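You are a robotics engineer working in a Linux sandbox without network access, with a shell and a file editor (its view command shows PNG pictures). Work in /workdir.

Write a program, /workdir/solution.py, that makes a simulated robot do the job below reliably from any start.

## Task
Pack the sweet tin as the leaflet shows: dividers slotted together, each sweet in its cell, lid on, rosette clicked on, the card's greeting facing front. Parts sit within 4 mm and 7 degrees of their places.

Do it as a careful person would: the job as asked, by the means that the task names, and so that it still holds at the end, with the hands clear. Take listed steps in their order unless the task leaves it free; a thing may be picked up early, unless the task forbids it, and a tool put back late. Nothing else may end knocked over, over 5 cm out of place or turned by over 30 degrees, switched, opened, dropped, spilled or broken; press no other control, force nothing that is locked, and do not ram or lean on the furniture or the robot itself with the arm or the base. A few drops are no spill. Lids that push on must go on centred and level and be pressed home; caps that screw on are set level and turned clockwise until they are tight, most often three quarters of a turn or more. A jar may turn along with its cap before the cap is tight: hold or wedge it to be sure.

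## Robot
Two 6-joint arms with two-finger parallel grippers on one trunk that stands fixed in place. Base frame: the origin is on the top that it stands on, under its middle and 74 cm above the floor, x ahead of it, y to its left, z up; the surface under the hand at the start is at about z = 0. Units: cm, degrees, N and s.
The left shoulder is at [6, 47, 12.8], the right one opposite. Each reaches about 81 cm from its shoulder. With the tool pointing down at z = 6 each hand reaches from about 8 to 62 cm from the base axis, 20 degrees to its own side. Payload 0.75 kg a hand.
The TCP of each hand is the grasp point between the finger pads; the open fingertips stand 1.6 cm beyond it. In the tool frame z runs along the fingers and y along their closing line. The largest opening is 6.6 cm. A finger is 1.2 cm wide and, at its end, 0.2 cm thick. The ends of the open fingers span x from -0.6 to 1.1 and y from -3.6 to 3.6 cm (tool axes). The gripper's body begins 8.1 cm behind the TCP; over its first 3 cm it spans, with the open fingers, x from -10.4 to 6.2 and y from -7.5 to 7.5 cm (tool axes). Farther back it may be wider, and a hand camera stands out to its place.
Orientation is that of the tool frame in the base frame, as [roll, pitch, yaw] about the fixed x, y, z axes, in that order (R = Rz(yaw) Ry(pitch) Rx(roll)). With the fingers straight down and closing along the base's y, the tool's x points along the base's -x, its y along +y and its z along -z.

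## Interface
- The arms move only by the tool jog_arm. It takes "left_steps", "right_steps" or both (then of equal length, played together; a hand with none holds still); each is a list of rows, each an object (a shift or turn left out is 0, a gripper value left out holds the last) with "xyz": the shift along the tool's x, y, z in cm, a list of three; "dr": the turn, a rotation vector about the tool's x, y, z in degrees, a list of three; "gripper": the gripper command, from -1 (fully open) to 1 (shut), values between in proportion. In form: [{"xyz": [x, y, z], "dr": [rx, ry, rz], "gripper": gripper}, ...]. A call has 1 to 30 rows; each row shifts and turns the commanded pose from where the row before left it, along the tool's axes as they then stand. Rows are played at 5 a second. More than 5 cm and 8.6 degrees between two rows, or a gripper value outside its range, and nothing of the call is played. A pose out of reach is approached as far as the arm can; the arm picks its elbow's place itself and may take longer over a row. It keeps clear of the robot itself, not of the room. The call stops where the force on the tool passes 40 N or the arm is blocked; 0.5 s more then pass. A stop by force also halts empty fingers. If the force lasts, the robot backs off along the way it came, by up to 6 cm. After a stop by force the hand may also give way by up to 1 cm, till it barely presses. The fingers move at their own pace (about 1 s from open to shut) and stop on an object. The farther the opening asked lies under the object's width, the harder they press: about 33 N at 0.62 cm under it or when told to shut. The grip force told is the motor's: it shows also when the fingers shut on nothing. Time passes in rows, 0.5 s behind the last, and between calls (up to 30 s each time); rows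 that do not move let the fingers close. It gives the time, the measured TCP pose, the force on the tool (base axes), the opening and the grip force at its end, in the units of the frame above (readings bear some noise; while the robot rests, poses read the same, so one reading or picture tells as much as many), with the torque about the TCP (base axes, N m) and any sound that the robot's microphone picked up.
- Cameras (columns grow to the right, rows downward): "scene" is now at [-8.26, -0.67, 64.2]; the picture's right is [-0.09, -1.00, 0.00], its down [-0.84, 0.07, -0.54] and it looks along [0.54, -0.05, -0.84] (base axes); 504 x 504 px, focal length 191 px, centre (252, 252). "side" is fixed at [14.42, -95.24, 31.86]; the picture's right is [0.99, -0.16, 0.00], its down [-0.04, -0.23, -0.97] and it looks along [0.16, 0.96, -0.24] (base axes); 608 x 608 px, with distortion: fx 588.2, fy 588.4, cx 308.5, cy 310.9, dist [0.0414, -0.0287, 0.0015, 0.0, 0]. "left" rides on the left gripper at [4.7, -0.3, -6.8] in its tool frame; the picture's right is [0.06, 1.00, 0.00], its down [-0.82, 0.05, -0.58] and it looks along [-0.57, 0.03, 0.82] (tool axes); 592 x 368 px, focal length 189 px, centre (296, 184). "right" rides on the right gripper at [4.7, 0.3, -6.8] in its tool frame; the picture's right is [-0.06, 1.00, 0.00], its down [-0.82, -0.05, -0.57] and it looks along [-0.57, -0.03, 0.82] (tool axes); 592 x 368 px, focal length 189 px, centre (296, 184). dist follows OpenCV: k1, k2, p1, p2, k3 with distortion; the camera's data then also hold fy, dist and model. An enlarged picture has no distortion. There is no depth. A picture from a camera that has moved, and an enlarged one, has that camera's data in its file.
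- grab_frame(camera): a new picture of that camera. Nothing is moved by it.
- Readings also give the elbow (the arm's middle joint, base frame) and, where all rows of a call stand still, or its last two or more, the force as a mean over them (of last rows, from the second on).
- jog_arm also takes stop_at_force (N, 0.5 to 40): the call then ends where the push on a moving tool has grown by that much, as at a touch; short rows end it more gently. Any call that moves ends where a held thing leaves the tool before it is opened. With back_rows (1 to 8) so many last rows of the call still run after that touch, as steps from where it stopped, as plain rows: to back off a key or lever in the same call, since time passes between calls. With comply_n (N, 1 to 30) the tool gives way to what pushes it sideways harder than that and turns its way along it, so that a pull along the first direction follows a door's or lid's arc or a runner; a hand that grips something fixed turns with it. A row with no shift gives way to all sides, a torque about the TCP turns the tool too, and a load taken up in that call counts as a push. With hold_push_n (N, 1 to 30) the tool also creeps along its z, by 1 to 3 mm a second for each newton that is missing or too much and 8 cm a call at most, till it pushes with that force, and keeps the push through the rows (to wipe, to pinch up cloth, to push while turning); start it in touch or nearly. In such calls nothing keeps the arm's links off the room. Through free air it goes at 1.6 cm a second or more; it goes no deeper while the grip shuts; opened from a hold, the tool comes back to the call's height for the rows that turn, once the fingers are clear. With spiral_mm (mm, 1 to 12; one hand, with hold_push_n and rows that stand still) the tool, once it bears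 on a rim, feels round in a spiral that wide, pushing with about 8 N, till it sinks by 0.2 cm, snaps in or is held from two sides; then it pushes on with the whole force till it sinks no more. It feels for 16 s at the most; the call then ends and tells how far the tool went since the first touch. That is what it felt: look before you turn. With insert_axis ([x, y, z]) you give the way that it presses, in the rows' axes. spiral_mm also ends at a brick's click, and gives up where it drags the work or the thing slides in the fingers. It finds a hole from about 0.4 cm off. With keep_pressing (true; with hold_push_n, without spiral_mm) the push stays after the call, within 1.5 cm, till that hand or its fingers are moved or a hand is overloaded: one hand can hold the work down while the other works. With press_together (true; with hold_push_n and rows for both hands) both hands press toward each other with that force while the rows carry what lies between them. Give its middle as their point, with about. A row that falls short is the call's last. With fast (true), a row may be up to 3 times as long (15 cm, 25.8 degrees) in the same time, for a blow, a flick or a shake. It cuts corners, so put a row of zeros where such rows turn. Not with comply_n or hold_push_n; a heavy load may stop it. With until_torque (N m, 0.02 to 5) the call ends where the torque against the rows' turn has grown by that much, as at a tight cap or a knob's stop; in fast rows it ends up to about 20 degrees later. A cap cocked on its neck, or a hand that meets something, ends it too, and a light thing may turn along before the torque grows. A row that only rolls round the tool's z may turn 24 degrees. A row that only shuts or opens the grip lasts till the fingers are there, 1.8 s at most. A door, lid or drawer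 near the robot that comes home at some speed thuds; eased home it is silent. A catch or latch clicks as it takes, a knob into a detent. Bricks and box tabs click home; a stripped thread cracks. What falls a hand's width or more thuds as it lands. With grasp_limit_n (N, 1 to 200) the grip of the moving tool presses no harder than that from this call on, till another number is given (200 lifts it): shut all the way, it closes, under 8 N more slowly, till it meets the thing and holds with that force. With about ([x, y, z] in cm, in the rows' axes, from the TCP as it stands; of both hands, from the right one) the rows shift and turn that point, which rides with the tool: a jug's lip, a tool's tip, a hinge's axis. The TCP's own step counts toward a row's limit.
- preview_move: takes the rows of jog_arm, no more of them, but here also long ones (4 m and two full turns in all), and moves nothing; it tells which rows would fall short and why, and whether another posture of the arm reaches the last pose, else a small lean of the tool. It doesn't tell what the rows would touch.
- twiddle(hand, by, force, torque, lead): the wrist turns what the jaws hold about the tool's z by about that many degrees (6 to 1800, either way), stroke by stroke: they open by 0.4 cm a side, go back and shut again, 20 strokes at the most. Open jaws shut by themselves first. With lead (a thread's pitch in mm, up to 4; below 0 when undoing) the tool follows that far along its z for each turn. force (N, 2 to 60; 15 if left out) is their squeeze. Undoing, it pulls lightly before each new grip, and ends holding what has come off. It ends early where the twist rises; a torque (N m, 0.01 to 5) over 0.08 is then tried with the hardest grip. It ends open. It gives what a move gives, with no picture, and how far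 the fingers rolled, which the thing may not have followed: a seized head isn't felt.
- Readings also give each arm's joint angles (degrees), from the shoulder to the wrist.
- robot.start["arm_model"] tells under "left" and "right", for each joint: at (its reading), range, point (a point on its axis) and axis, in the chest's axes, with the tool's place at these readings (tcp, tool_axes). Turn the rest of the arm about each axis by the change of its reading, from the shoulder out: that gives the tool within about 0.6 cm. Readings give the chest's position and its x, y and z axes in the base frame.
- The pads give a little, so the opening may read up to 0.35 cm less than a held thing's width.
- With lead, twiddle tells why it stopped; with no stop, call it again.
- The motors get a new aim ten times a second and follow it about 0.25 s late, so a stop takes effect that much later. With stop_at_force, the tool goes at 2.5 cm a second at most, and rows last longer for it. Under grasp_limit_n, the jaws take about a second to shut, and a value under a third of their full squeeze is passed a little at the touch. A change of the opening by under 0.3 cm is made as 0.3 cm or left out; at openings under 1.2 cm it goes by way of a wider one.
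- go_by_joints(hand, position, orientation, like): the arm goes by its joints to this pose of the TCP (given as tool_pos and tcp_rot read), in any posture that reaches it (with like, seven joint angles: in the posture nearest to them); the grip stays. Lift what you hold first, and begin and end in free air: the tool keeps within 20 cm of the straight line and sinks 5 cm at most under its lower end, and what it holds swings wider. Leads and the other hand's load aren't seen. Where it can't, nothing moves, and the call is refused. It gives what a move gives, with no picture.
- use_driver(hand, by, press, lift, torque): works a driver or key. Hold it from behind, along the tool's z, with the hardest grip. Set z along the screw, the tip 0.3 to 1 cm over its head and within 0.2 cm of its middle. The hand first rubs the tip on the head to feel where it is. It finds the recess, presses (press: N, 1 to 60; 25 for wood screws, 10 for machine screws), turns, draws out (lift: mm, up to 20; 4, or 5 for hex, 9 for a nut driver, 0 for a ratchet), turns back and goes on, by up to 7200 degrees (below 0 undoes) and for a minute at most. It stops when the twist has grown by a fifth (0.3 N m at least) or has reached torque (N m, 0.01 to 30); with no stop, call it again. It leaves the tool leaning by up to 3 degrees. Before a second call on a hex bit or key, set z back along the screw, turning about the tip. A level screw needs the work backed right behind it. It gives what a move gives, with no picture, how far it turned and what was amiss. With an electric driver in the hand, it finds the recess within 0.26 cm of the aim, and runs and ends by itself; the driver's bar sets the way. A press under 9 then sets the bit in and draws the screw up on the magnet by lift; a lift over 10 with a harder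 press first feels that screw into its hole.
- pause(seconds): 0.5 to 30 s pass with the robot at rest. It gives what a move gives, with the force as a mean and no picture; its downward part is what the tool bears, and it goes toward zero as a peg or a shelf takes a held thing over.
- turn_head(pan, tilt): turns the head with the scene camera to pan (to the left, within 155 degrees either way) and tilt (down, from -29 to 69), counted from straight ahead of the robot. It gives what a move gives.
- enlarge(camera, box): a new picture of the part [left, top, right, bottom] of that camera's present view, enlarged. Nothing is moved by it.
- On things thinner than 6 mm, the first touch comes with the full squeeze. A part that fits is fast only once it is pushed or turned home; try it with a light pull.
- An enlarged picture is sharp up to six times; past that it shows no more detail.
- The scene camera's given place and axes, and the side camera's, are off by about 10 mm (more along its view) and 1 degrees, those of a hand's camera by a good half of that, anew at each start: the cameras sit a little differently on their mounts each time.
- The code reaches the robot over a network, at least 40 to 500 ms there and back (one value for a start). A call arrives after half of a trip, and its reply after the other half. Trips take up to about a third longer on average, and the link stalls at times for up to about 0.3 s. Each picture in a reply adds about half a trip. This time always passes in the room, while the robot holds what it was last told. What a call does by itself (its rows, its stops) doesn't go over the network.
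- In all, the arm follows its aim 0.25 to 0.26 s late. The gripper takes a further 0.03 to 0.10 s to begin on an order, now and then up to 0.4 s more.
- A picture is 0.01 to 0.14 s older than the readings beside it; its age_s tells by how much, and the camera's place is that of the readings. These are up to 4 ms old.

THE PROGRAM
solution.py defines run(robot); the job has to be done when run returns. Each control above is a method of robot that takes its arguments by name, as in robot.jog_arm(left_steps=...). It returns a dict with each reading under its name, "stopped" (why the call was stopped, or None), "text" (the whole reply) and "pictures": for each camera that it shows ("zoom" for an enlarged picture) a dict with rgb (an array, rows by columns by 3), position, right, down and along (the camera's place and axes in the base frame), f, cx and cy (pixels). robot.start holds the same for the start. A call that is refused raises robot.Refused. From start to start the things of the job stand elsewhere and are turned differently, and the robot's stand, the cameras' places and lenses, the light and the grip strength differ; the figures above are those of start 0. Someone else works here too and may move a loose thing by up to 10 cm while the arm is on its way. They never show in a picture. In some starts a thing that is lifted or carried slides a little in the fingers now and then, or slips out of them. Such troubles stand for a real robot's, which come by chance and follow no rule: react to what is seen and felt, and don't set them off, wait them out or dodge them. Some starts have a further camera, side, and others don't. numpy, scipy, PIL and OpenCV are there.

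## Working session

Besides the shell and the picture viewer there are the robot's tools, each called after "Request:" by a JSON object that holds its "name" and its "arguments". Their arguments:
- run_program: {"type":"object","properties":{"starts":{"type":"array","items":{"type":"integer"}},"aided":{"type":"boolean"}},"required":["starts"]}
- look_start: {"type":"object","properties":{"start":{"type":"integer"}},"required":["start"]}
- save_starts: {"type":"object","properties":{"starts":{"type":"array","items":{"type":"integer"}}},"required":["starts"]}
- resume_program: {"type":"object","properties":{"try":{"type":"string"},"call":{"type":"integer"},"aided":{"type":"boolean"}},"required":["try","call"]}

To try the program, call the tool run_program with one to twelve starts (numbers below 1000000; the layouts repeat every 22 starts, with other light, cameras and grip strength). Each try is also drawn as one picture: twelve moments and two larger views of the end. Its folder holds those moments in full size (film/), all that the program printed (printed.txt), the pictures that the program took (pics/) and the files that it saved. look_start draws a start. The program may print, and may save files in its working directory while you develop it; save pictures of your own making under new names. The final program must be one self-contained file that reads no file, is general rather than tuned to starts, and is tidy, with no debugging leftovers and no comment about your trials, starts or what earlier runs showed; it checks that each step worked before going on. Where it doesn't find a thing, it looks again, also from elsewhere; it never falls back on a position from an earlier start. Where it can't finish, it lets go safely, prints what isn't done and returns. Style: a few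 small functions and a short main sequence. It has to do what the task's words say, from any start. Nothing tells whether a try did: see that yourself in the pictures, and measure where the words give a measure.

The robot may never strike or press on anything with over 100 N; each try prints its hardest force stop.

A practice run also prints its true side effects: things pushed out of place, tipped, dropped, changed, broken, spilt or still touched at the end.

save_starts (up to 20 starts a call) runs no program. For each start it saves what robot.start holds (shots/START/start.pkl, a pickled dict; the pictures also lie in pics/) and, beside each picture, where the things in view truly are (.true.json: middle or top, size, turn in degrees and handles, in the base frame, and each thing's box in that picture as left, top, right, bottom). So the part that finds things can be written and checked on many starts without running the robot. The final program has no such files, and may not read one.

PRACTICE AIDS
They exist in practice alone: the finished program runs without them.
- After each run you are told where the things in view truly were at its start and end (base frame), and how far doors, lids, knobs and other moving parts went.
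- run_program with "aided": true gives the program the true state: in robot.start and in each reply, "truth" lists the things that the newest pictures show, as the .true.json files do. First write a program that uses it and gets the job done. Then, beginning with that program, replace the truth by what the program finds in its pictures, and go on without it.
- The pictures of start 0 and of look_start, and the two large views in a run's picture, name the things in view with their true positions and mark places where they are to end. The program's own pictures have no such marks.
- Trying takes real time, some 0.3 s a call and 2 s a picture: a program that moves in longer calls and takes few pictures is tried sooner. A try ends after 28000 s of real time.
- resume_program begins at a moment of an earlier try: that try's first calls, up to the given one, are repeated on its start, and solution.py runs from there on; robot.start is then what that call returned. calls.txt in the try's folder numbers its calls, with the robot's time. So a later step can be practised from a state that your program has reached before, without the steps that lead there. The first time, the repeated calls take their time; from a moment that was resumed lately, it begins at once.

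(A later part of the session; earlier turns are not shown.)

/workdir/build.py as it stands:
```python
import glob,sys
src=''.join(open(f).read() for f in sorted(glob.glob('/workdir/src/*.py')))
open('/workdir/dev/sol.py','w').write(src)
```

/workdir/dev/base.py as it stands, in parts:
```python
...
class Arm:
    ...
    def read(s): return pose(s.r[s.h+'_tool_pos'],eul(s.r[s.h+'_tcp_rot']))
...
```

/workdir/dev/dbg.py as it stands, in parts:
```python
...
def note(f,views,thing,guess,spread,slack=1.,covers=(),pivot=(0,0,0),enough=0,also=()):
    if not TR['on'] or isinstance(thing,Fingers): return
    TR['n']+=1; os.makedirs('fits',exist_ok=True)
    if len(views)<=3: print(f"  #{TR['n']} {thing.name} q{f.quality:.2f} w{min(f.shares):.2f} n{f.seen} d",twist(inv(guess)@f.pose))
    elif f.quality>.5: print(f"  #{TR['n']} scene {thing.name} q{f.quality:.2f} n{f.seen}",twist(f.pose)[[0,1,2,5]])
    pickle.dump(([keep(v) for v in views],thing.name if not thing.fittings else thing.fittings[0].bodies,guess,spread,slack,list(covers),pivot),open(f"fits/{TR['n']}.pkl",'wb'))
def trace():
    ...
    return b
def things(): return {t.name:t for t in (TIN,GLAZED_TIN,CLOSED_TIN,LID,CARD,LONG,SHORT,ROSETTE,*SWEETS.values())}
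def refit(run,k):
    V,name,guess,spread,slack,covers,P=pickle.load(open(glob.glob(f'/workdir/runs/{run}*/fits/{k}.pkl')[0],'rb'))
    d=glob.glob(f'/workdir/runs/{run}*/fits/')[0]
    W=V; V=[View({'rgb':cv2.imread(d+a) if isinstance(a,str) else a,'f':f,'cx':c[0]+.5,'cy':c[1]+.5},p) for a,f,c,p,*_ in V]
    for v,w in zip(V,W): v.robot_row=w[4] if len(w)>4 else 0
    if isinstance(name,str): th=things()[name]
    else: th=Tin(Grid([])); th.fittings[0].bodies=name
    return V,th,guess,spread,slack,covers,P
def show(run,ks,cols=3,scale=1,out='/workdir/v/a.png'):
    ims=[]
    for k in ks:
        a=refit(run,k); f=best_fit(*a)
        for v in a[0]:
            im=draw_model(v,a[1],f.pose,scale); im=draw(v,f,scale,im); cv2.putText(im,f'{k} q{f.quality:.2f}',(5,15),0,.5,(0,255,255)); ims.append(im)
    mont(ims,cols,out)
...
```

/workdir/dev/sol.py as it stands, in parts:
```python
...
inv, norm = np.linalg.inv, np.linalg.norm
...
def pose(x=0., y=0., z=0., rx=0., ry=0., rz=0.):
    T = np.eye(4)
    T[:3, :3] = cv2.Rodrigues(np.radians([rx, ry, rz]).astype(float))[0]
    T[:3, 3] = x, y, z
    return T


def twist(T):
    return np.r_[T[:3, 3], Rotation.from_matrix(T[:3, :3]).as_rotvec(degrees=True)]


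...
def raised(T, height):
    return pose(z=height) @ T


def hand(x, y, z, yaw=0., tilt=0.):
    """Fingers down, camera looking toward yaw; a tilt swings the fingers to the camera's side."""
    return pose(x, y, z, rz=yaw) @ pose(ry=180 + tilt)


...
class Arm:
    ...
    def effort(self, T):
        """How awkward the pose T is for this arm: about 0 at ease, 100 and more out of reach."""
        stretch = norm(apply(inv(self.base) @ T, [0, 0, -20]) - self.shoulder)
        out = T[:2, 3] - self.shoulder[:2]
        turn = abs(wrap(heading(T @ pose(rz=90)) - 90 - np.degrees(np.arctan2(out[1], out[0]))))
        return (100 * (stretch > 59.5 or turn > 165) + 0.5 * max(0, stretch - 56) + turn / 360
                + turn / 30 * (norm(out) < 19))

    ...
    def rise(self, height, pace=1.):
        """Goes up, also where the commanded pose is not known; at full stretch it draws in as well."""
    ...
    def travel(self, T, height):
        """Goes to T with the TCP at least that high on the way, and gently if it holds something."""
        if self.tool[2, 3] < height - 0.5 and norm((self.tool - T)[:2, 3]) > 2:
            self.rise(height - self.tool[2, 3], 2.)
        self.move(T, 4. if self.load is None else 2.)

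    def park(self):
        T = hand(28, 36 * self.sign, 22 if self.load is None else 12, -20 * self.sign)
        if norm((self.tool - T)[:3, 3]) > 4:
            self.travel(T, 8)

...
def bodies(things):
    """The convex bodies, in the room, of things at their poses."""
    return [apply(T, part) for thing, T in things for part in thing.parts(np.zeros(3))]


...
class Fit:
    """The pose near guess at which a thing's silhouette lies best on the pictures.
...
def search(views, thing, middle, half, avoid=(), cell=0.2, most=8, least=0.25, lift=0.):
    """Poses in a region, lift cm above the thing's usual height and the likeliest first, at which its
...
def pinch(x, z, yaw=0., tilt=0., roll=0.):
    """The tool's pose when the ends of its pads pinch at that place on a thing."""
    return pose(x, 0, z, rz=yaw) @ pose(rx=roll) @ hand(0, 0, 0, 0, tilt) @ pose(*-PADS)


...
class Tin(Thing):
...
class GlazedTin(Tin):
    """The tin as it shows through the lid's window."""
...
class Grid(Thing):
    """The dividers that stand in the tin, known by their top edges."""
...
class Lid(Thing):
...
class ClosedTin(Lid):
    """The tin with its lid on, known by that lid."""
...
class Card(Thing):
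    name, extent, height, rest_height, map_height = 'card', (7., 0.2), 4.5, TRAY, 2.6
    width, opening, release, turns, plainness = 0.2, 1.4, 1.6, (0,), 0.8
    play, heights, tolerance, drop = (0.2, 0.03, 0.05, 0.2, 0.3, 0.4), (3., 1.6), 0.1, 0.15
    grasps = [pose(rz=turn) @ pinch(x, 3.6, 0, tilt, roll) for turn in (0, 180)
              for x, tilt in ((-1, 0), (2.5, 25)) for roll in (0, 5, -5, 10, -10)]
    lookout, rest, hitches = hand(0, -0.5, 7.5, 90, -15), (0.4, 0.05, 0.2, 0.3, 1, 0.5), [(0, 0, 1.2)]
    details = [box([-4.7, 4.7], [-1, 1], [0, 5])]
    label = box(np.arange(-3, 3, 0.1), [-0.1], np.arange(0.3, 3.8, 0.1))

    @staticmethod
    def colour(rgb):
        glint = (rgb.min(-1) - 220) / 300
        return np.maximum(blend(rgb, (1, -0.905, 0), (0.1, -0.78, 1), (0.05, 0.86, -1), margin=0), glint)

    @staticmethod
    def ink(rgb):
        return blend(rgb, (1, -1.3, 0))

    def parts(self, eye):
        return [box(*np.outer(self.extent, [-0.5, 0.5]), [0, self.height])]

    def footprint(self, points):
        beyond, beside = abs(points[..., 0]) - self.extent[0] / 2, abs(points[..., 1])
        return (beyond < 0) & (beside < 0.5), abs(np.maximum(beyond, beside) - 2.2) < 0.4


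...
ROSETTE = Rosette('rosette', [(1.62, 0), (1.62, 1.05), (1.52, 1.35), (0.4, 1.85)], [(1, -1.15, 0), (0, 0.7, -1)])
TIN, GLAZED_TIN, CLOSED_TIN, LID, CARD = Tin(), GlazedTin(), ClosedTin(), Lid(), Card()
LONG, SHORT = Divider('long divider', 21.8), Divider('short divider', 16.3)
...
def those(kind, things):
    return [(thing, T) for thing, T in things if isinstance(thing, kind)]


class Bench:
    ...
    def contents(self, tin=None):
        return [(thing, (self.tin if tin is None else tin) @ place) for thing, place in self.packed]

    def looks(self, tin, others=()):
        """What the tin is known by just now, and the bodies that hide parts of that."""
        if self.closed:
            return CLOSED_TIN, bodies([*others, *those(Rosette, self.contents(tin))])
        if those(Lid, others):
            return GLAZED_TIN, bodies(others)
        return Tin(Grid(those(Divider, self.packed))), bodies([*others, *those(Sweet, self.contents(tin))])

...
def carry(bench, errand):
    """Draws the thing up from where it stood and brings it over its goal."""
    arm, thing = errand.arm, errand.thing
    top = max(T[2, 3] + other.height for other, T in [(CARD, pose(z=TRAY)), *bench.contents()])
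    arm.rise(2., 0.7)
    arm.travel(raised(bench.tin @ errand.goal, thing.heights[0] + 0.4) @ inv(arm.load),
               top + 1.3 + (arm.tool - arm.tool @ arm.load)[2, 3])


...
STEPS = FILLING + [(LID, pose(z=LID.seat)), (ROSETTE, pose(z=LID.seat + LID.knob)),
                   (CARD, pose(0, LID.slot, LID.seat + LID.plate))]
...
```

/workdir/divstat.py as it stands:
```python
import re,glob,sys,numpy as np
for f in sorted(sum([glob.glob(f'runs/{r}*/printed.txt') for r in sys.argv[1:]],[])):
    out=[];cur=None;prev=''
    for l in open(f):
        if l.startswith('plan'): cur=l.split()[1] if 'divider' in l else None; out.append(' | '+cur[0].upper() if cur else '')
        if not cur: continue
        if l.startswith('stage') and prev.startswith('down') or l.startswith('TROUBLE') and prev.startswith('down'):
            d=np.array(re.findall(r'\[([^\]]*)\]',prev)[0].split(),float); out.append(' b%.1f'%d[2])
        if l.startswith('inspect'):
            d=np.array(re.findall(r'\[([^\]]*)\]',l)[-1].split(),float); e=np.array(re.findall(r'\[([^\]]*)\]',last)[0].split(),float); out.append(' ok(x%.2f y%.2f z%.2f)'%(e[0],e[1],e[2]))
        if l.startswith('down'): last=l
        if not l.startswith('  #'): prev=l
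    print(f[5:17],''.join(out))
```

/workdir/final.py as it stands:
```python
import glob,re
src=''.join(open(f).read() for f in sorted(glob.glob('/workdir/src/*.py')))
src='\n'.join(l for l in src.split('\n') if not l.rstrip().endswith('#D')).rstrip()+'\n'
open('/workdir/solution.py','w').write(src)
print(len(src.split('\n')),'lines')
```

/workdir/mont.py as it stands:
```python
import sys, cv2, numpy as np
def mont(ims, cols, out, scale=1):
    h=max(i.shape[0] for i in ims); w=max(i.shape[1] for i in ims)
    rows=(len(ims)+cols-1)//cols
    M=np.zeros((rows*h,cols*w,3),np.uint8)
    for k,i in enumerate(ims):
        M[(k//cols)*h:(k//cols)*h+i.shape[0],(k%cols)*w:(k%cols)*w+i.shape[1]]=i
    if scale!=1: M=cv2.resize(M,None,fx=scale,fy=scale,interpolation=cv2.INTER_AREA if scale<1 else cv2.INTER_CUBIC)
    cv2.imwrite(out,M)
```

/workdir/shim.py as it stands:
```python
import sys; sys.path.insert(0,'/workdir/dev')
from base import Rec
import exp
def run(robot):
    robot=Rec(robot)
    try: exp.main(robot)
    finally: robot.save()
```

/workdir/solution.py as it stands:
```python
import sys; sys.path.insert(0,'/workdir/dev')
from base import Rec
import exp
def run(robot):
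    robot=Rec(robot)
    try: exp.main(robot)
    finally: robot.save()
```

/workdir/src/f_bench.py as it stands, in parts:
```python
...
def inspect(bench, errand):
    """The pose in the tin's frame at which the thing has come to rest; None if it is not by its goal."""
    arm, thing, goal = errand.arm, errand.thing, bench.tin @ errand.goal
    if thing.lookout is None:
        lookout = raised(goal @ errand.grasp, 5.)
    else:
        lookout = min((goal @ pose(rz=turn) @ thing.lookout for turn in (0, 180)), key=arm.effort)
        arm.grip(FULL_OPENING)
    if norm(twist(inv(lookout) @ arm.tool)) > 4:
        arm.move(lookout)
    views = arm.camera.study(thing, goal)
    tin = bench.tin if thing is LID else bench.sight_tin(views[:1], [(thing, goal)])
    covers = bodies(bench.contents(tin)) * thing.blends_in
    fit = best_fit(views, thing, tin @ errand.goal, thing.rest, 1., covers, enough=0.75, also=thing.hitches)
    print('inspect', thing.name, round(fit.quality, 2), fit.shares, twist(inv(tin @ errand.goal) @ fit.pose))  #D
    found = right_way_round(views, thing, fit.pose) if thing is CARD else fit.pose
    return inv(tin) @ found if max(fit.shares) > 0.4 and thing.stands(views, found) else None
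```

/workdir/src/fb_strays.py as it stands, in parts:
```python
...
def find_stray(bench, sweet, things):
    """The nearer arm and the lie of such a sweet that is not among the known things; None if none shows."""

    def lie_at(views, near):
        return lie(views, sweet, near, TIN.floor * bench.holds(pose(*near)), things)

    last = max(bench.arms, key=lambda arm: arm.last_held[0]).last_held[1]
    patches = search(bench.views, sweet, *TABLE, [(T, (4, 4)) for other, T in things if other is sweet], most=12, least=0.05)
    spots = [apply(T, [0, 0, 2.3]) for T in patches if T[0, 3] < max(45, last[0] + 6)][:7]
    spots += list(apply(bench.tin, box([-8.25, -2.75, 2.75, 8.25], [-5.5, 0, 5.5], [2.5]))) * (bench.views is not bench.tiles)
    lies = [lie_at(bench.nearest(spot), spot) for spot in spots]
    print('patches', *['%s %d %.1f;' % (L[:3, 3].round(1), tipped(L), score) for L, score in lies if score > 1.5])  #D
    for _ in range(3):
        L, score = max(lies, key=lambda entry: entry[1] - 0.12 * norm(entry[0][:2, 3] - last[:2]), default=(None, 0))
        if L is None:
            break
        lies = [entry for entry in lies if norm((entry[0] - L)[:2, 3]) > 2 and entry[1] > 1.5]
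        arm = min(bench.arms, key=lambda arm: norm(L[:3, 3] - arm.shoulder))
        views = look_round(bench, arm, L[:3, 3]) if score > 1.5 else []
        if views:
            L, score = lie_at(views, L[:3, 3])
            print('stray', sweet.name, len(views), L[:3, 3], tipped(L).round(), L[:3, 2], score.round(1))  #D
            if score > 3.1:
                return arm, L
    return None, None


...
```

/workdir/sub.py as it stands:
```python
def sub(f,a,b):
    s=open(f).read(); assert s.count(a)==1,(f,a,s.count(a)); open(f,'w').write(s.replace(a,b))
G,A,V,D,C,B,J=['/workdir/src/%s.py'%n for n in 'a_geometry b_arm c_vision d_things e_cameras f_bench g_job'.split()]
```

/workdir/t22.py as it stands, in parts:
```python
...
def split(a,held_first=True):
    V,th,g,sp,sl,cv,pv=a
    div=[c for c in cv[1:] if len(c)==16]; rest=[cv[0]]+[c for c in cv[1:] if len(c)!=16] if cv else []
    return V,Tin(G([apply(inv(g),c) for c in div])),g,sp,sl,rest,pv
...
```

View /workdir/v/a.png

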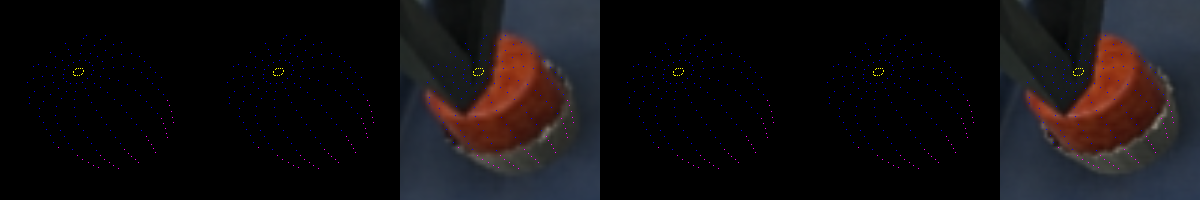

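```bash
cd /workdir && python - <<'E'
from sub import *
S='/workdir/src/fb_strays.py'
sub(A,"T = hand(28, 36 * self.sign, 22 if self.load is None else 12, -20 * self.sign)","x, y, z = (26, 40, 22) if self.load is None else (28, 36, 12)\n        T = hand(x, y * self.sign, z, -20 * self.sign)")
sub(S,"entry[1] - 0.12 * norm","entry[1] - 0.05 * norm")
sub(S,"if score > 3.1:","if score > 2.3:")
sub(D,'''    grasps = [pose(rz=turn) @ pinch(x, 3.6, 0, tilt, roll) for turn in (0, 180)
              for x, tilt in ((-1, 0), (2.5, 25)) for roll in (0, 5, -5, 10, -10)]''','''    grasps = [pose(rz=turn) @ pinch(x, 3.6, 0, tilt) for turn in (0, 180) for x, tilt in ((-1, 0), (1, 12), (2.5, 25))]''')
sub(B,'''        if those(Lid, others):
            return GLAZED_TIN, bodies(others)
        return Tin(Grid(those(Divider, self.packed))), bodies([*others, *those(Sweet, self.contents(tin))])''','''        shell = GlazedTin if those(Lid, others) else Tin
        return shell(Grid(those(Divider, self.packed))), bodies([*others, *those(Sweet, self.contents(tin))])''')
sub(D,"TIN, GLAZED_TIN, CLOSED_TIN, LID, CARD = Tin(), GlazedTin(), ClosedTin(), Lid(), Card()","TIN, CLOSED_TIN, LID, CARD = Tin(), ClosedTin(), Lid(), Card()")
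s=open('dev/dbg.py').read()
s=s.replace("(TIN,GLAZED_TIN,","(TIN,GlazedTin(),").replace("thing.name if not thing.fittings else thing.fittings[0].bodies,guess","thing.name if not thing.fittings else (thing.name,thing.fittings[0].bodies),guess")
s=s.replace("    else: th=Tin(Grid([])); th.fittings[0].bodies=name","    elif isinstance(name,tuple): th=(Tin if name[0]=='tin' else GlazedTin)(Grid([])); th.fittings[0].bodies=name[1]\n    else: th=Tin(Grid([])); th.fittings[0].bodies=name")
open('dev/dbg.py','w').write(s)
E
python build.py; cd dev; cat > /tmp/glaze.py <<'E'
import sys,re; sys.path.insert(0,'/workdir/dev')
from dbg import *
for d in sorted(glob.glob('/workdir/runs/039*')+glob.glob('/workdir/runs/040*')):
    run=d.split('/')[-1]; ks=re.findall(r'#(\d+) tin under the lid',open(d+'/printed.txt').read()); ref=None
    for k in ks:
        V,th,g,sp,sl,cv,pv=refit(run,k); ref=g if ref is None else ref
        a=Fit(V,th,g,sp,sl,cv)
        th2=GlazedTin(Grid(those(Divider,STEPS))); b=Fit(V,th2,g,sp,sl,cv+bodies([(t,g@P) for t,P in those(Sweet,STEPS)]))
        print(run[1:],k,twist(inv(ref)@a.pose),a.shares.round(1),'|',twist(inv(ref)@b.pose),b.shares.round(1))
E
python /tmp/glaze.py; python - <<'E'
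from dbg import *
show('040_start84',[373],cols=2,scale=1.5)
E
```

```text
39_start70 356 [ 0.01  0.07  0.01 -0.39 -0.13  0.14] [0.9 0.9] | [ 0.05  0.08 -0.01 -0.25  0.38  0.16] [0.8 0.9]
39_start70 358 [-0.01  0.05 -0.01 -0.37 -0.15  0.14] [0.9 0.9] | [ 0.04  0.06 -0.03 -0.27  0.34  0.2 ] [0.9 0.9]
39_start70 360 [-0.01  0.11  0.   -0.44  0.01  0.06] [0.9 0.9] | [ 0.02  0.11 -0.01 -0.28  0.34  0.09] [0.9 0.8]
39_start70 362 [-0.04  0.09 -0.   -0.44 -0.06  0.07] [0.9 0.9] | [-0.    0.1  -0.02 -0.27  0.32  0.13] [0.9 0.8]
39_start74 327 [-0.05  0.26  0.01  0.22 -0.32  0.12] [0.9 0.9] | [-0.    0.29  0.03 -0.03  0.18  0.28] [0.6 0.9]
39_start74 329 [-0.02  0.25  0.02  0.18 -0.37  0.1 ] [0.9 0.8] | [ 0.03  0.3   0.04 -0.    0.18  0.28] [0.6 0.9]
39_start74 331 [-0.04  0.29  0.   -0.   -0.2  -0.03] [0.8 0.8] | [ 0.03  0.33  0.01 -0.13  0.24  0.17] [0.6 0.8]
39_start75 383 [ 0.1   0.03 -0.02 -0.22 -0.39 -0.13] [0.9 0.9] | [ 0.1   0.04  0.01 -0.44 -0.45 -0.06] [0.8 0.9]
39_start75 385 [ 0.07  0.03  0.   -0.29 -0.38 -0.17] [0.9 0.9] | [ 0.07  0.04  0.02 -0.5  -0.46 -0.06] [0.8 0.9]
39_start75 387 [ 0.06  0.06 -0.01 -0.38 -0.3  -0.27] [0.9 0.9] | [ 0.07  0.07 -0.01 -0.53 -0.33 -0.18] [0.8 0.9]
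39_start75 389 [ 0.04  0.05 -0.   -0.35 -0.28 -0.26] [0.9 0.9] | [ 0.05  0.06  0.   -0.51 -0.29 -0.16] [0.8 0.9]
40_start71 461 [ 0.04  0.02 -0.   -0.11  0.05  0.05] [0.9 0.9] | [ 0.04  0.04  0.   -0.15  0.14  0.11] [0.9 0.9]
40_start71 463 [ 0.04  0.02 -0.01 -0.13  0.1   0.07] [0.9 0.9] | [ 0.04  0.04  0.   -0.14  0.22  0.11] [0.9 0.9]
40_start71 465 [ 0.02 -0.   -0.01 -0.1   0.07  0.02] [0.9 0.9] | [ 0.05  0.03 -0.   -0.27  0.19  0.19] [0.9 0.8]
40_start79 621 [ 0.09 -0.01  0.03  0.15 -0.3   0.16] [0.9 0.9] | [ 0.08  0.    0.06 -0.19 -0.39  0.16] [0.8 0.9]
40_start79 623 [ 0.1   0.01 -0.01  0.13 -0.33  0.18] [0.9 0.9] | [ 0.1   0.02  0.02 -0.19 -0.4   0.2 ] [0.8 0.9]
40_start79 625 [ 0.04  0.02 -0.03  0.05 -0.13  0.02] [0.9 0.8] | [ 0.03  0.03 -0.   -0.31 -0.33  0.  ] [0.8 0.8]
40_start84 317 [ 0.06  0.02  0.    0.04 -0.49  0.04] [0.9 0.8] | [ 0.05  0.02  0.01  0.07 -0.53  0.05] [0.8 0.8]
40_start84 319 [ 0.05  0.01  0.02 -0.02 -0.53  0.07] [0.9 0.8] | [ 0.03  0.01  0.03  0.05 -0.55  0.06] [0.8 0.9]
40_start84 321 [ 0.05  0.02  0.01  0.04 -0.24  0.01] [0.9 0.8] | [ 0.02  0.01  0.02  0.04 -0.45 -0.04] [0.8 0.8]
40_start91 316 [ 0.02  0.52  0.08 -0.58  0.01  0.13] [0.9 0.1] | [-0.01 -0.05  0.07 -0.7  -0.55 -0.08] [0.8 0.6]
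40_start91 318 [ 0.02  0.3   0.1  -0.56 -0.07  0.09] [0.9 0.2] | [-0.01 -0.05  0.09 -0.81 -0.59 -0.18] [0.8 0.6]
40_start91 320 [-0.01 -0.06  0.11 -0.49 -0.26  0.21] [0.9 0.8] | [-0.03 -0.06  0.1  -0.66 -0.66 -0.08] [0.7 0.7]
40_start91 322 [-0.02 -0.07  0.09 -0.52 -0.38  0.23] [0.9 0.8] | [-0.01 -0.06  0.08 -0.68 -0.58 -0.05] [0.7 0.7]
40_start91 324 [-0.01  0.27  0.08 -0.58 -0.23  0.06] [0.9 0.6] | [-0.02 -0.05  0.09 -0.56 -0.38 -0.15] [0.7 0.6]
40_start91 326 [ 0.03  0.42  0.08 -0.59 -0.03  0.14] [0.9 0.4] | [-0.   -0.05  0.09 -0.57 -0.4  -0.05] [0.7 0.6]
40_start91 336 [ 0.14  0.07  0.04  0.59  0.11 -0.1 ] [0.9 0.9] | [ 0.1   0.02  0.04  0.67 -0.46  0.08] [0.7 0.8]
40_start91 338 [0.14 0.13 0.04 0.48 0.08 0.01] [0.9 0.8] | [ 0.09  0.04  0.02  0.7  -0.45 -0.  ] [0.7 0.8]
40_start91 340 [0.13 0.11 0.05 0.5  0.07 0.01] [0.9 0.8] | [ 0.08  0.02  0.03  0.72 -0.49 -0.03] [0.7 0.7]
40_start91 342 [ 0.12  0.05  0.05  0.45  0.04 -0.01] [0.9 0.8] | [ 0.07 -0.    0.04  0.55 -0.4  -0.01] [0.7 0.8]
```

View /workdir/v/a.png

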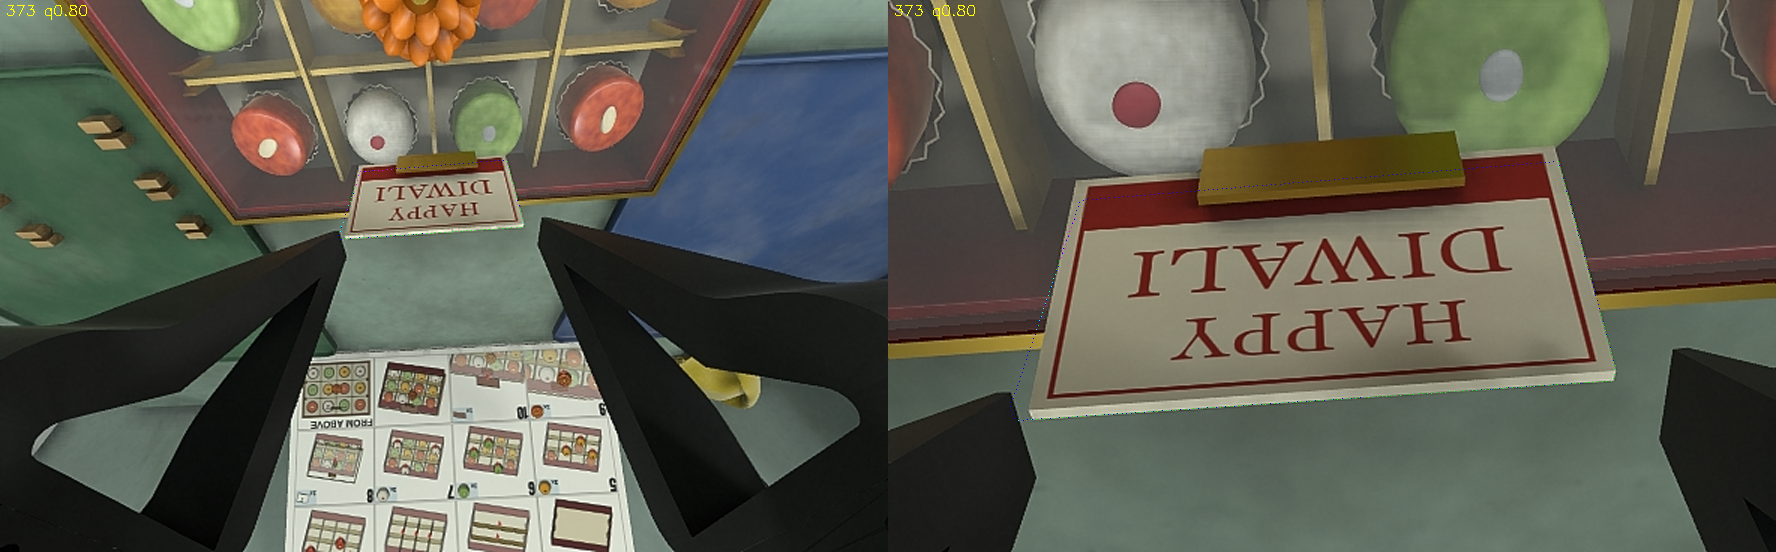

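```bash
cd /workdir && sed -i 's/covers, enough=0.75, also=thing.hitches)/covers, also=thing.hitches)/' src/f_bench.py && python build.py && python - <<'E'
import re,glob,numpy as np
for f in sorted(glob.glob('runs/039*/printed.txt')+glob.glob('runs/040*/printed.txt')):
    st=''; L=open(f).read().split('\n'); print(f)
    for i,l in enumerate(L):
        if l.startswith('STATE'): st=l.split()[1]
        m=re.search(r'#(\d+) tin q([\d.]+).* n(\d+) d \[(.*)\]',l)
        if m and st:
            d=np.array(m[4].split(),float)
            if (np.hypot(*d[:2])>.42 or abs(d[5])>1.2) and not L[i+1].startswith(('tin [','  #')) : print('  ',st,l.strip(),'|',L[i-1][:90])
            elif (np.hypot(*d[:2])>.42 or abs(d[5])>1.2) and int(m[3])<600: print('  ',st,l.strip(),'|',L[i-1][:90])
E
python divstat.py 039 040 | tail -30
```

```text
runs/039_start70/printed.txt
runs/039_start71/printed.txt
runs/039_start74/printed.txt
runs/039_start75/printed.txt
runs/040_start71/printed.txt
   s1 #46 tin q0.61 w0.42 n470 d [ 0.6  -1.13 -0.21 -0.83 -0.24 -1.58] | took long divider 0.08 [-0.01 -0.02  0.07  0.03  0.01  0.14]
runs/040_start79/printed.txt
runs/040_start84/printed.txt
runs/040_start91/printed.txt
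039_start70/  | L b0.9 b0.8 ok(x0.02 y0.08 z0.42) | L b0.9 b0.7 ok(x0.09 y0.11 z0.29) | S b1.1 b1.1 b0.6 ok(x0.08 y-0.11 z0.09) | S ok(x-0.02 y0.06 z0.05) | S ok(x0.02 y-0.08 z0.00)
039_start71/  | L ok(x0.01 y-0.02 z0.21) | L ok(x0.04 y0.05 z0.10) | S ok(x0.03 y0.04 z0.18) | S ok(x0.00 y0.08 z0.13) | S ok(x0.01 y-0.10 z0.01)
039_start74/  | L ok(x0.06 y0.06 z0.10) | L ok(x-0.05 y-0.00 z0.06) | S ok(x0.02 y-0.06 z0.00) | S ok(x0.01 y0.14 z0.29) | S ok(x-0.02 y-0.10 z-0.03)
039_start75/  | L ok(x0.01 y-0.02 z0.07) | L ok(x-0.11 y0.04 z0.02) | S b1.1 b1.2 ok(x-0.05 y0.06 z0.26) | S b1.2 b1.0 b1.1 ok(x0.09 y0.04 z0.42) | S ok(x-0.09 y0.04 z0.05)
040_start71/  | L ok(x0.07 y0.01 z0.20) | L ok(x0.08 y-0.03 z0.25) | S ok(x0.00 y0.26 z0.59) | S ok(x0.04 y0.03 z-0.00) | S b1.0 b1.2 ok(x0.05 y0.08 z0.06)
040_start79/  | L ok(x-0.12 y-0.00 z0.72) | L ok(x0.05 y0.09 z0.05) | S ok(x0.09 y0.05 z0.08) | S ok(x0.02 y0.05 z0.07) | S ok(x-0.04 y-0.00 z0.01)
040_start84/  | L ok(x0.09 y-0.03 z0.15) | L ok(x0.01 y-0.02 z-0.05) | S ok(x-0.02 y-0.10 z0.09) | S ok(x-0.04 y-0.05 z0.14) | S ok(x0.05 y0.03 z0.01)
040_start91/  | L ok(x-0.02 y-0.09 z0.09) | L ok(x0.04 y-0.02 z0.02) | S ok(x0.08 y-0.07 z0.23) | S ok(x-0.02 y-0.01 z-0.02) | S ok(x-0.03 y0.01 z0.01)
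```

```bash
cd /workdir && sed -n '27,75p' runs/040_start71/printed.txt | grep -v 'scene' | cut -c1-170; cd dev; python - <<'E'
from dbg import *
show('040_start71',[46],cols=2,scale=1.5)
E
```

```text
ready [ 19.91  -1.91   0.    -0.    -0.   -90.43]
STATE s0 call 88 time 125.2
plan long divider left 4.06 [ 48.45  26.22   0.56  -0.     0.   -89.14] [ 22.66  -1.93   0.6   -0.    -0.   -90.43] [ 0. -0.  0.]
  #32 long divider q0.91 w0.52 n400 d [ 0.11  0.2   0.56 -0.   -0.    0.09]
  #33 long divider q0.92 w0.84 n404 d [ 0.01 -0.01 -0.27 -0.    0.    0.01]
  #34 long divider q0.95 w0.87 n458 d [ 0.01  0.02 -0.   -0.    0.    0.03]
took long divider 0.08 [-0.02  0.01  0.09  0.02  0.05  0.14]
  #35 tin q0.91 w0.83 n392 d [-0.    0.04  0.04 -0.01  0.39 -0.05]
  #36 long divider q0.93 w0.86 n522 d [-0.    0.02  0.02  0.01  0.08  0.33]
stage 0 miss [-0.04  0.07  0.42  0.04 -0.26  0.53] held [ 6.27  0.02 -2.88  0.01  0.03  0.33]
  #37 tin q0.91 w0.86 n382 d [-0.    0.    0.03  0.03  0.42  0.04]
  #38 long divider q0.93 w0.86 n520 d [-0.   -0.    0.02  0.01  0.1   0.  ]
stage 0 miss [-0.02  0.04 -0.02  0.01  0.12 -0.12] held [ 6.27  0.02 -2.86  0.02  0.13  0.33]
  #39 tin q0.94 w0.86 n371 d [-0.01  0.06  0.03 -0.19  0.37  0.1 ]
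stage 1 miss [ 0.03 -0.05  0.01  0.31  0.05  0.03] held [ 6.27  0.02 -2.86  0.02  0.13  0.33]
down [-0.05 -0.07  1.48  0.09 -0.04 -0.22] [-1.6, 1.7, 0.1]
down [ 0.07  0.01  0.2   0.07 -0.25 -0.06] [0.4, -1.6, 0.6]
pressed 0
  #40 tin q0.93 w0.85 n307 d [-0.07 -0.1   0.01  0.21  0.07 -0.26]
  #41 long divider q0.67 w0.09 n656 d [ 0.01  0.01  0.1  -0.    0.09  0.12]
inspect long divider 0.67 [0.09 0.76] [ 0.01  0.01  0.1  -0.    0.09  0.12]
STATE s1 call 135 time 186.8
plan long divider left 4.04 [ 51.99  26.3    0.52  -0.     0.   -89.14] [ 17.17  -1.8    0.6   -0.    -0.   -90.6 ] [ 0. -0.  0.]
  #42 long divider q0.88 w0.57 n393 d [ 0.19  0.16  0.76 -0.   -0.    0.1 ]
  #43 long divider q0.97 w0.85 n409 d [-0.02 -0.03 -0.41 -0.    0.   -0.05]
  #44 long divider q0.93 w0.86 n416 d [-0.    0.05  0.03 -0.    0.    0.03]
  #45 long divider q0.94 w0.87 n437 d [-0.01  0.   -0.03 -0.    0.    0.02]
took long divider 0.08 [-0.01 -0.02  0.07  0.03  0.01  0.14]
  #46 tin q0.61 w0.42 n470 d [ 0.6  -1.13 -0.21 -0.83 -0.24 -1.58]
  #47 long divider q0.83 w0.53 n508 d [-0.04  0.02 -0.06  0.    0.76  0.31]
stage 0 miss [-0.65  1.2   0.47  0.92  1.05  2.06] held [ 6.24  0.02 -2.99  0.    0.75  0.31]
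  #48 tin q0.93 w0.88 n460 d [-0.04 -0.38 -0.01 -0.17  0.49  0.1 ]
  #49 long divider q0.83 w0.53 n511 d [-0.03  0.   -0.05 -0.    0.56  0.01]
stage 0 miss [ 0.04  0.44 -0.17 -0.54 -0.29 -0.09] held [ 6.21  0.02 -3.04 -0.    1.32  0.32]
  #50 tin q0.93 w0.87 n451 d [-0.02 -0.01 -0.02 -0.15  0.55 -0.04]
  #51 long divider q0.73 w0.51 n513 d [-0.   -0.   -0.03 -0.02  0.34  0.01]
stage 0 miss [-0.    0.07 -0.06  0.02  0.28 -0.01] held [ 6.2   0.02 -3.07 -0.02  1.66  0.33]
  #52 tin q0.95 w0.90 n461 d [-0.03  0.03 -0.04 -0.07  0.58  0.09]
stage 1 miss [ 0.05  0.04 -0.01  0.12 -0.07  0.05] held [ 6.2   0.02 -3.07 -0.02  1.66  0.33]
down [-0.01 -0.05  1.53 -0.1  -0.07 -0.  ] [0.0, 0.8, -0.7]
down [ 0.08 -0.03  0.25 -0.12 -0.27 -0.05] [0.3, -0.3, -0.6]
pressed 0
  #53 tin q0.93 w0.85 n506 d [-0.   -0.05 -0.08 -0.28  0.33 -0.  ]
  #54 long divider q0.80 w0.76 n637 d [ 0.05 -0.01  0.03  0.    0.05  0.11]
inspect long divider 0.8 [0.84 0.76] [ 0.05 -0.01  0.03  0.    0.05  0.11]
STATE s2 call 197 time 264.9
```

View /workdir/v/a.png

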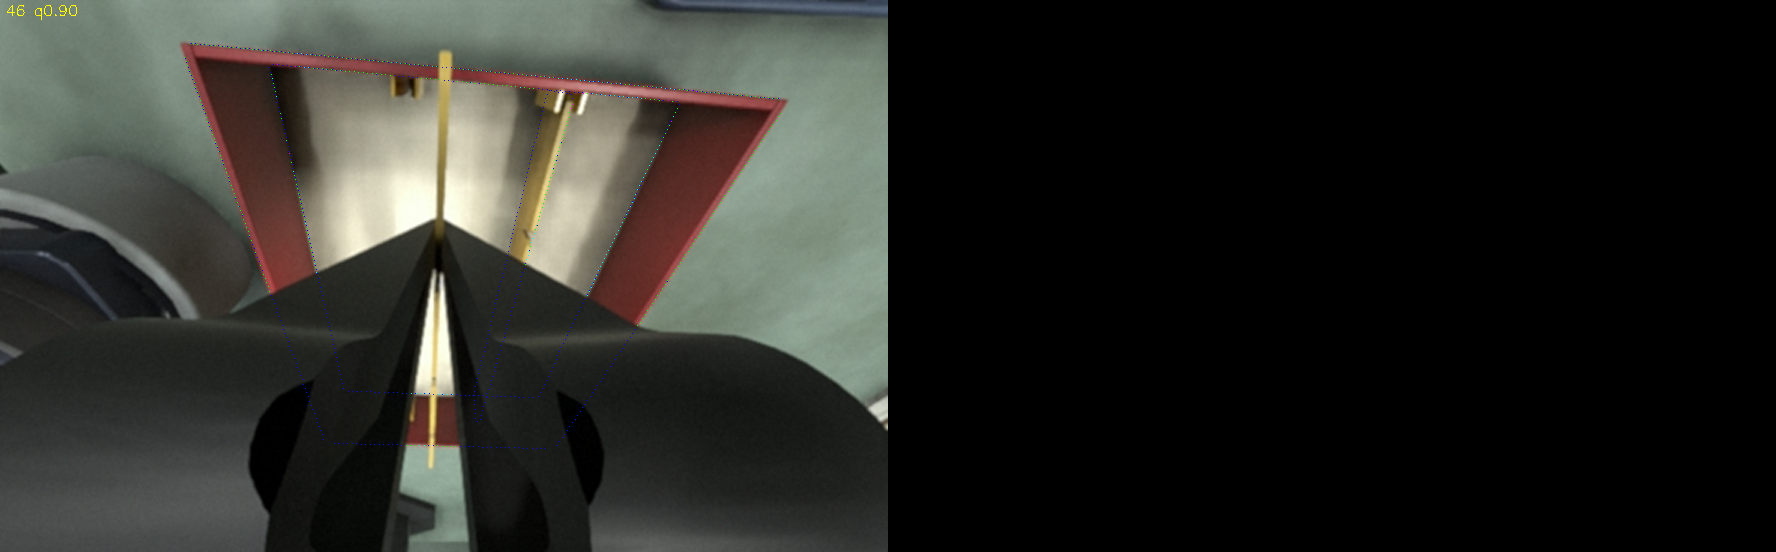

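```bash
cd /workdir && python - <<'E'
from sub import *
sub(B,'''    arm.rise(2., 0.7)
    arm.travel(raised(bench.tin @ errand.goal, thing.heights[0] + 0.4) @ inv(arm.load),
               top + 1.3 + (arm.tool - arm.tool @ arm.load)[2, 3])
''','''    overs = [raised(bench.tin @ errand.goal, thing.heights[0] + up) @ inv(arm.load) for up in (0.4, 1, 1.6)]
    arm.rise(2., 0.7)
    arm.travel(max(overs, key=lambda T: T[2, 3] - arm.effort(T)), top + 2 + (arm.tool - arm.tool @ arm.load)[2, 3])
''')
E
python build.py
```

```text
(no output)
```

Request:
{"name": "run_program", "arguments": {"starts": [83,88,89,97]}}

```text
start 83: the program ran to its end; ended at 1509 s after 1121 calls; force stops 0; side effects: none; picture: runs/041_start83/film.png
truly, at the start (base frame, cm): sweet tin middle [37.8, -4.3, 2.3], turned -86.0 degrees; long divider middle [42.8, 25.5, 1.6], turned -90.0 degrees; long divider middle [46.3, 25.5, 1.6], turned -90.0 degrees; short divider middle [20.3, -28.0, 1.6], turned -90.0 degrees; short divider middle [23.7, -28.0, 1.6], turned -90.0 degrees; short divider middle [27.1, -28.0, 1.6], turned -90.0 degrees; carrot barfi middle [26.4, 37.6, 2.1], turned 96.0 degrees; pista peda middle [7.5, 30.3, 1.7], turned 102.0 degrees; coconut laddoo middle [21.8, 15.0, 2.1], turned 98.0 degrees; carrot barfi middle [9.3, 23.4, 1.7], turned -6.0 degrees; besan laddoo middle [19.5, 37.3, 2.1], turned -176.0 degrees; carrot barfi middle [35.8, 36.0, 2.1], turned 51.0 degrees; besan laddoo middle [22.5, 31.1, 2.1], turned 92.0 degrees; pista peda middle [28.7, 28.7, 2.1], turned 50.0 degrees; coconut laddoo middle [28.8, 15.0, 2.1], turned 4.0 degrees; besan laddoo middle [35.8, 29.0, 2.1], turned 98.0 degrees
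truly, at the end (base frame, cm): sweet tin middle [22.3, -2.0, 2.3], turned -91.0 degrees; long divider middle [25.0, -2.1, 1.8], turned -91.0 degrees; long divider middle [19.6, -2.0, 1.8], turned -91.0 degrees; short divider middle [22.3, 3.5, 1.8], turned 179.0 degrees; short divider middle [22.3, -7.5, 1.8], turned 179.0 degrees; short divider middle [22.3, -2.1, 1.8], turned 179.0 degrees; carrot barfi middle [22.3, 0.8, 2.3], turned 80.0 degrees; pista peda middle [16.7, -4.8, 2.3], turned 162.0 degrees; coconut laddoo middle [16.7, -10.2, 2.3], turned -158.0 degrees; carrot barfi middle [27.9, 6.1, 2.3], turned -52.0 degrees; besan laddoo middle [16.7, 0.9, 2.3], turned -177.0 degrees; carrot barfi middle [27.5, -10.5, 2.3], turned -160.0 degrees; besan laddoo middle [22.4, 6.2, 2.3], turned 76.0 degrees; pista peda middle [22.2, -10.3, 2.3], turned -130.0 degrees; coconut laddoo middle [16.8, 6.3, 2.3], turned 18.0 degrees; besan laddoo middle [22.3, -4.7, 2.3], turned 82.0 degrees
nspect card 1.06 [0.77 0.86] [-0.04 -0.06  0.05  0.25  0.18  0.38]
STATE s20 call 1120 time 1504.5
---------------------------------------------------------------------------------------------------------------------------------------------------------------------------------------------------------------------------------------------------------------------------------------------------------------------------------------------------------------------------------------------------------------------------------------------------------------------------------------------------------------------------------------------------------------------------------------------------------------------------------------------------------------------------------------------------------------------------------------------------------------------------------------------------------------------------------------------------------------------------------------------------------------------------------------------------------------------------------------------------------------------------------------------------------------------------------------------------------------------------------------------------------------------------------------------------------------------------------------------------------------------------------------------------------------------------------------------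---------------------------------------------------------------------------------------------------------------------------------------------------------------------------------------------------------------------------------------------------------------------------------------------------------------------------------------------------------------------------------------------------------------------------------------------------------------------------------------------------------------------------------------------------------------------------------------------------------------------------------------------------------------------------------------------------------------------------------------------------------------------------------------------------------------------------------------------------------------------------------------------------------------------------------------------------------------------------------------------------------------------------------------------------------------------------------------------------------------------------------------------------

start 88: the program ran to its end; ended at 1688 s after 1045 calls; force stops 0; side effects: none; picture: runs/041_start88/film.png
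truly, at the start (base frame, cm): sweet tin middle [37.6, -2.7, 2.3], turned -90.0 degrees; long divider middle [42.8, 25.5, 1.6], turned -90.0 degrees; long divider middle [46.3, 25.5, 1.6], turned -90.0 degrees; short divider middle [20.2, -27.5, 1.6], turned -90.0 degrees; short divider middle [23.6, -27.6, 1.6], turned -90.0 degrees; short divider middle [27.0, -27.6, 1.6], turned -90.0 degrees; carrot barfi middle [28.3, 31.4, 2.1], turned 180.0 degrees; pista peda middle [8.5, 23.3, 1.7], turned 55.0 degrees; coconut laddoo middle [21.8, 15.0, 2.1], turned 98.0 degrees; carrot barfi middle [15.1, 19.5, 1.7], turned -160.0 degrees; besan laddoo middle [11.7, 30.7, 1.7], turned 67.0 degrees; carrot barfi middle [35.8, 36.0, 2.1], turned 51.0 degrees; besan laddoo middle [29.1, 22.8, 2.1], turned 87.0 degrees; pista peda middle [21.4, 27.7, 2.1], turned 114.0 degrees; coconut laddoo middle [28.8, 15.0, 2.1], turned 4.0 degrees; besan laddoo middle [35.8, 29.0, 2.1], turned 98.0 degrees
truly, at the end (base frame, cm): sweet tin middle [21.4, -1.8, 2.3], turned -91.0 degrees; long divider middle [24.2, -1.8, 1.8], turned -91.0 degrees; long divider middle [18.7, -1.8, 1.8], turned -91.0 degrees; short divider middle [21.6, 3.7, 1.8], turned 179.0 degrees; short divider middle [21.4, -7.3, 1.8], turned 179.0 degrees; short divider middle [21.5, -1.7, 1.8], turned 179.0 degrees; carrot barfi middle [21.5, 0.9, 2.3], turned 165.0 degrees; pista peda middle [26.8, 1.0, 2.3], turned 145.0 degrees; coconut laddoo middle [15.8, -10.0, 2.3], turned -157.0 degrees; carrot barfi middle [27.0, 6.4, 2.3], turned 139.0 degrees; besan laddoo middle [15.9, 1.1, 2.3], turned 112.0 degrees; carrot barfi middle [26.8, -10.2, 2.3], turned -160.0 degrees; besan laddoo middle [21.3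, -4.4, 2.3], turned 86.0 degrees; pista peda middle [15.8, -4.3, 2.3], turned 147.0 degrees; coconut laddoo middle [15.9, 6.5, 2.3], turned 19.0 degrees; besan laddoo middle [21.6, 6.5, 2.3], turned 68.0 degrees
inspect card 1.2 [0.91 0.9 ] [ 0.19 -0.05  0.05  0.31  0.    0.11]
STATE s20 call 1044 time 1682.1
------------------------------------------------------------------------------------------------------------------------------------------------------------------------------------------------------------------------------------------------------------------------------------------------------------------------------------------------------------------------------------------------------------------------------------------------------------------------------------------------------------------------------------------------------------------------------------------------------------------------------------------------------------------------------------------------------------------------------------------------------------------------------------------------------------------------------------------------------------------------------------------------------------------------------------------------------------------------------------------------------------------------------------------------------------------------------------------------------------------------------------------------------------------------------------------------------------------------------------------------------------------------------------------------------------------------------------------------------------------------------------------------------------------------------------------------------------------------------------------------------------------------------------------------------------------------------------------------------------------------------------------------------------------------------------------------------------------------------------------------------------------------------------------------------------------------------------------------------------------------------------------------------------------------------------------------------------------------------------------------------------------------------------------------------------------------------------------------------------------------------------------------------------------------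------------------------------------------------------------------------------------------------------------------------------------------------------------------------------------------------------------------------------------------------------------------------------------------------------------------------

start 89: the program ran to its end; ended at 1534 s after 974 calls; force stops 0; side effects: none; picture: runs/041_start89/film.png
truly, at the start (base frame, cm): sweet tin middle [36.3, -5.5, 2.3], turned -90.0 degrees; long divider middle [42.8, 25.5, 1.6], turned -90.0 degrees; long divider middle [46.3, 25.5, 1.6], turned -90.0 degrees; short divider middle [20.3, -28.0, 1.6], turned -90.0 degrees; short divider middle [23.7, -28.0, 1.6], turned -90.0 degrees; short divider middle [27.1, -28.0, 1.6], turned -90.0 degrees; carrot barfi middle [14.6, 28.6, 1.7], turned 41.0 degrees; pista peda middle [9.3, 18.5, 1.7], turned 176.0 degrees; coconut laddoo middle [21.8, 15.0, 2.1], turned 98.0 degrees; carrot barfi middle [22.9, 36.4, 2.1], turned -42.0 degrees; besan laddoo middle [22.4, 26.5, 2.1], turned 116.0 degrees; carrot barfi middle [35.8, 36.0, 2.1], turned 51.0 degrees; besan laddoo middle [28.8, 29.0, 2.1], turned 145.0 degrees; pista peda middle [6.3, 32.1, 1.7], turned -78.0 degrees; coconut laddoo middle [28.8, 15.0, 2.1], turned 4.0 degrees; besan laddoo middle [35.8, 29.0, 2.1], turned 98.0 degrees
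truly, at the end (base frame, cm): sweet tin middle [21.1, -2.0, 2.3], turned -91.0 degrees; long divider middle [23.9, -1.9, 1.8], turned -91.0 degrees; long divider middle [18.4, -1.8, 1.8], turned -91.0 degrees; short divider middle [21.2, 3.6, 1.8], turned 179.0 degrees; short divider middle [21.1, -7.3, 1.8], turned 179.0 degrees; short divider middle [21.1, -1.8, 1.8], turned 179.0 degrees; carrot barfi middle [21.2, 0.8, 2.3], turned 70.0 degrees; pista peda middle [20.8, -10.0, 2.3], turned 40.0 degrees; coconut laddoo middle [15.5, -10.0, 2.3], turned -157.0 degrees; carrot barfi middle [26.7, 6.2, 2.3], turned -147.0 degrees; besan laddoo middle [15.6, 1.2, 2.3], turned 145.0 degrees; carrot barfi middle [26.4, -10.3, 2.3], turned -160.0 degrees; besan laddoo middle [21.1, -4.5, 2.3], turned 145.0 degrees; pista peda middle [15.5, -4.5, 2.3], turned -19.0 degrees; coconut laddoo middle [15.7, 6.3, 2.3], turned 19.0 degrees; besan laddoo middle [21.3, 6.4, 2.3], turned 65.0 degrees
inspect card 1.21 [0.92 0.9 ] [ 0.01 -0.01  0.05  0.46 -0.03 -0.23]
STATE s20 call 973 time 1528.1
----------------------------------------------------------------------------------------------------------------------------------------------------------------------------------------------------------------------------------------------------------------------------------------------------------------------------------------------------------------------------------------------------------------------------------------------------------------------------------------------------------------------------------------------------------------------------------------------------------------------------------------------------------------------------------------------------------------------------------------------------------------------------------------------------------------------------------------------------------------------------------------------------------------------------------------------------------------------------------------------------------------------------------------------------------------------------------------------------------------------------------------------------------------------------------------------------------------------------------------------------------------------------------------------------------------------------------------------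--------------------------------------------------------------------------------------------------------------------------------------------------------------------------------------------------------------------------------------------------------------------------------------------------------------------------------------------------------------------------------------------------------------------------------------------------------------------------------------------------------------------------------------------------------------------------------------------------------------------------------------------------------------------------------------------------------------------------------------------------------------------------------------------------------------------------------------------------------------------------------------------------------------------------------------------------------------------------------------------------------------------------------------------------------------------------------------------------------------------------------------------------

start 97: the program ran to its end; ended at 1684 s after 1206 calls; force stops 0; side effects: none; picture: runs/041_start97/film.png
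truly, at the start (base frame, cm): sweet tin middle [37.0, -2.7, 2.3], turned -89.0 degrees; long divider middle [42.8, 25.5, 1.6], turned -90.0 degrees; long divider middle [46.3, 25.5, 1.6], turned -90.0 degrees; short divider middle [20.3, -28.0, 1.6], turned -90.0 degrees; short divider middle [23.7, -28.0, 1.6], turned -90.0 degrees; short divider middle [27.1, -28.0, 1.6], turned -90.0 degrees; carrot barfi middle [9.8, 34.0, 1.7], turned -23.0 degrees; pista peda middle [28.7, 21.3, 2.1], turned -40.0 degrees; coconut laddoo middle [21.8, 15.0, 2.1], turned 98.0 degrees; carrot barfi middle [9.4, 21.4, 1.7], turned 88.0 degrees; besan laddoo middle [22.2, 27.6, 2.1], turned 7.0 degrees; carrot barfi middle [35.8, 36.0, 2.1], turned 51.0 degrees; besan laddoo middle [28.2, 36.4, 2.1], turned -22.0 degrees; pista peda middle [20.7, 36.7, 2.1], turned -27.0 degrees; coconut laddoo middle [28.8, 15.0, 2.1], turned 4.0 degrees; besan laddoo middle [35.8, 29.0, 2.1], turned 98.0 degrees
truly, at the end (base frame, cm): sweet tin middle [20.3, -1.6, 2.3], turned -90.0 degrees; long divider middle [23.1, -1.5, 1.8], turned -90.0 degrees; long divider middle [17.6, -1.5, 1.8], turned -90.0 degrees; short divider middle [20.4, 4.0, 1.8], turned -180.0 degrees; short divider middle [20.4, -7.0, 1.8], turned -180.0 degrees; short divider middle [20.4, -1.5, 1.8], turned -179.0 degrees; carrot barfi middle [20.4, 1.3, 2.3], turned 8.0 degrees; pista peda middle [26.0, 1.3, 2.3], turned 6.0 degrees; coconut laddoo middle [14.8, 6.8, 2.3], turned 114.0 degrees; carrot barfi middle [25.9, -9.8, 2.3], turned -47.0 degrees; besan laddoo middle [20.4, -4.2, 2.3], turned 9.0 degrees; carrot barfi middle [25.9, 6.7, 2.3], turned -68.0 degrees; besan laddoo middle [14.8, 1.3, 2.3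], turned -48.0 degrees; pista peda middle [15.0, -4.3, 2.3], turned -26.0 degrees; coconut laddoo middle [14.9, -10.0, 2.3], turned 109.0 degrees; besan laddoo middle [20.3, 6.7, 2.3], turned 68.0 degrees
nspect card 1.12 [0.82 0.88] [-0.2  -0.03  0.08 -1.52  0.11 -0.13]
STATE s20 call 1205 time 1679.2
-------------------------------------------------------------------------------------------------------------------------------------------------------------------------------------------------------------------------------------------------------------------------------------------------------------------------------------------------------------------------------------------------------------------------------------------------------------------------------------------------------------------------------------------------------------------------------------------------------------------------------------------------------------------------------------------------------------------------------------------------------------------------------------------------------------------------------------------------------------------------------------------------------------------------------------------------------------------------------------------------------------------------------------------------------------------------------------------------------------------------------------------------------------------------------------------------------------------------------------------------------------------------------------------------------------------------------------------------------------------------------------------------------------------------------------------------------------------------------------------------------------------------------------------------------------------------------------------------------------------------------------------------------------------------------------------------------------------------------------------------------------------------------------------------------------------------------------------------------------------------------------------------------------------------------------------------------------------------------------------------------------------------------------------------------------------------------------------------------------------------------------------------------------------------------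-----------------------------------------------------------------------------------------------------------------------------------------------------------------------------------------------------------------------------------------------------------------------------------------------------------------
```

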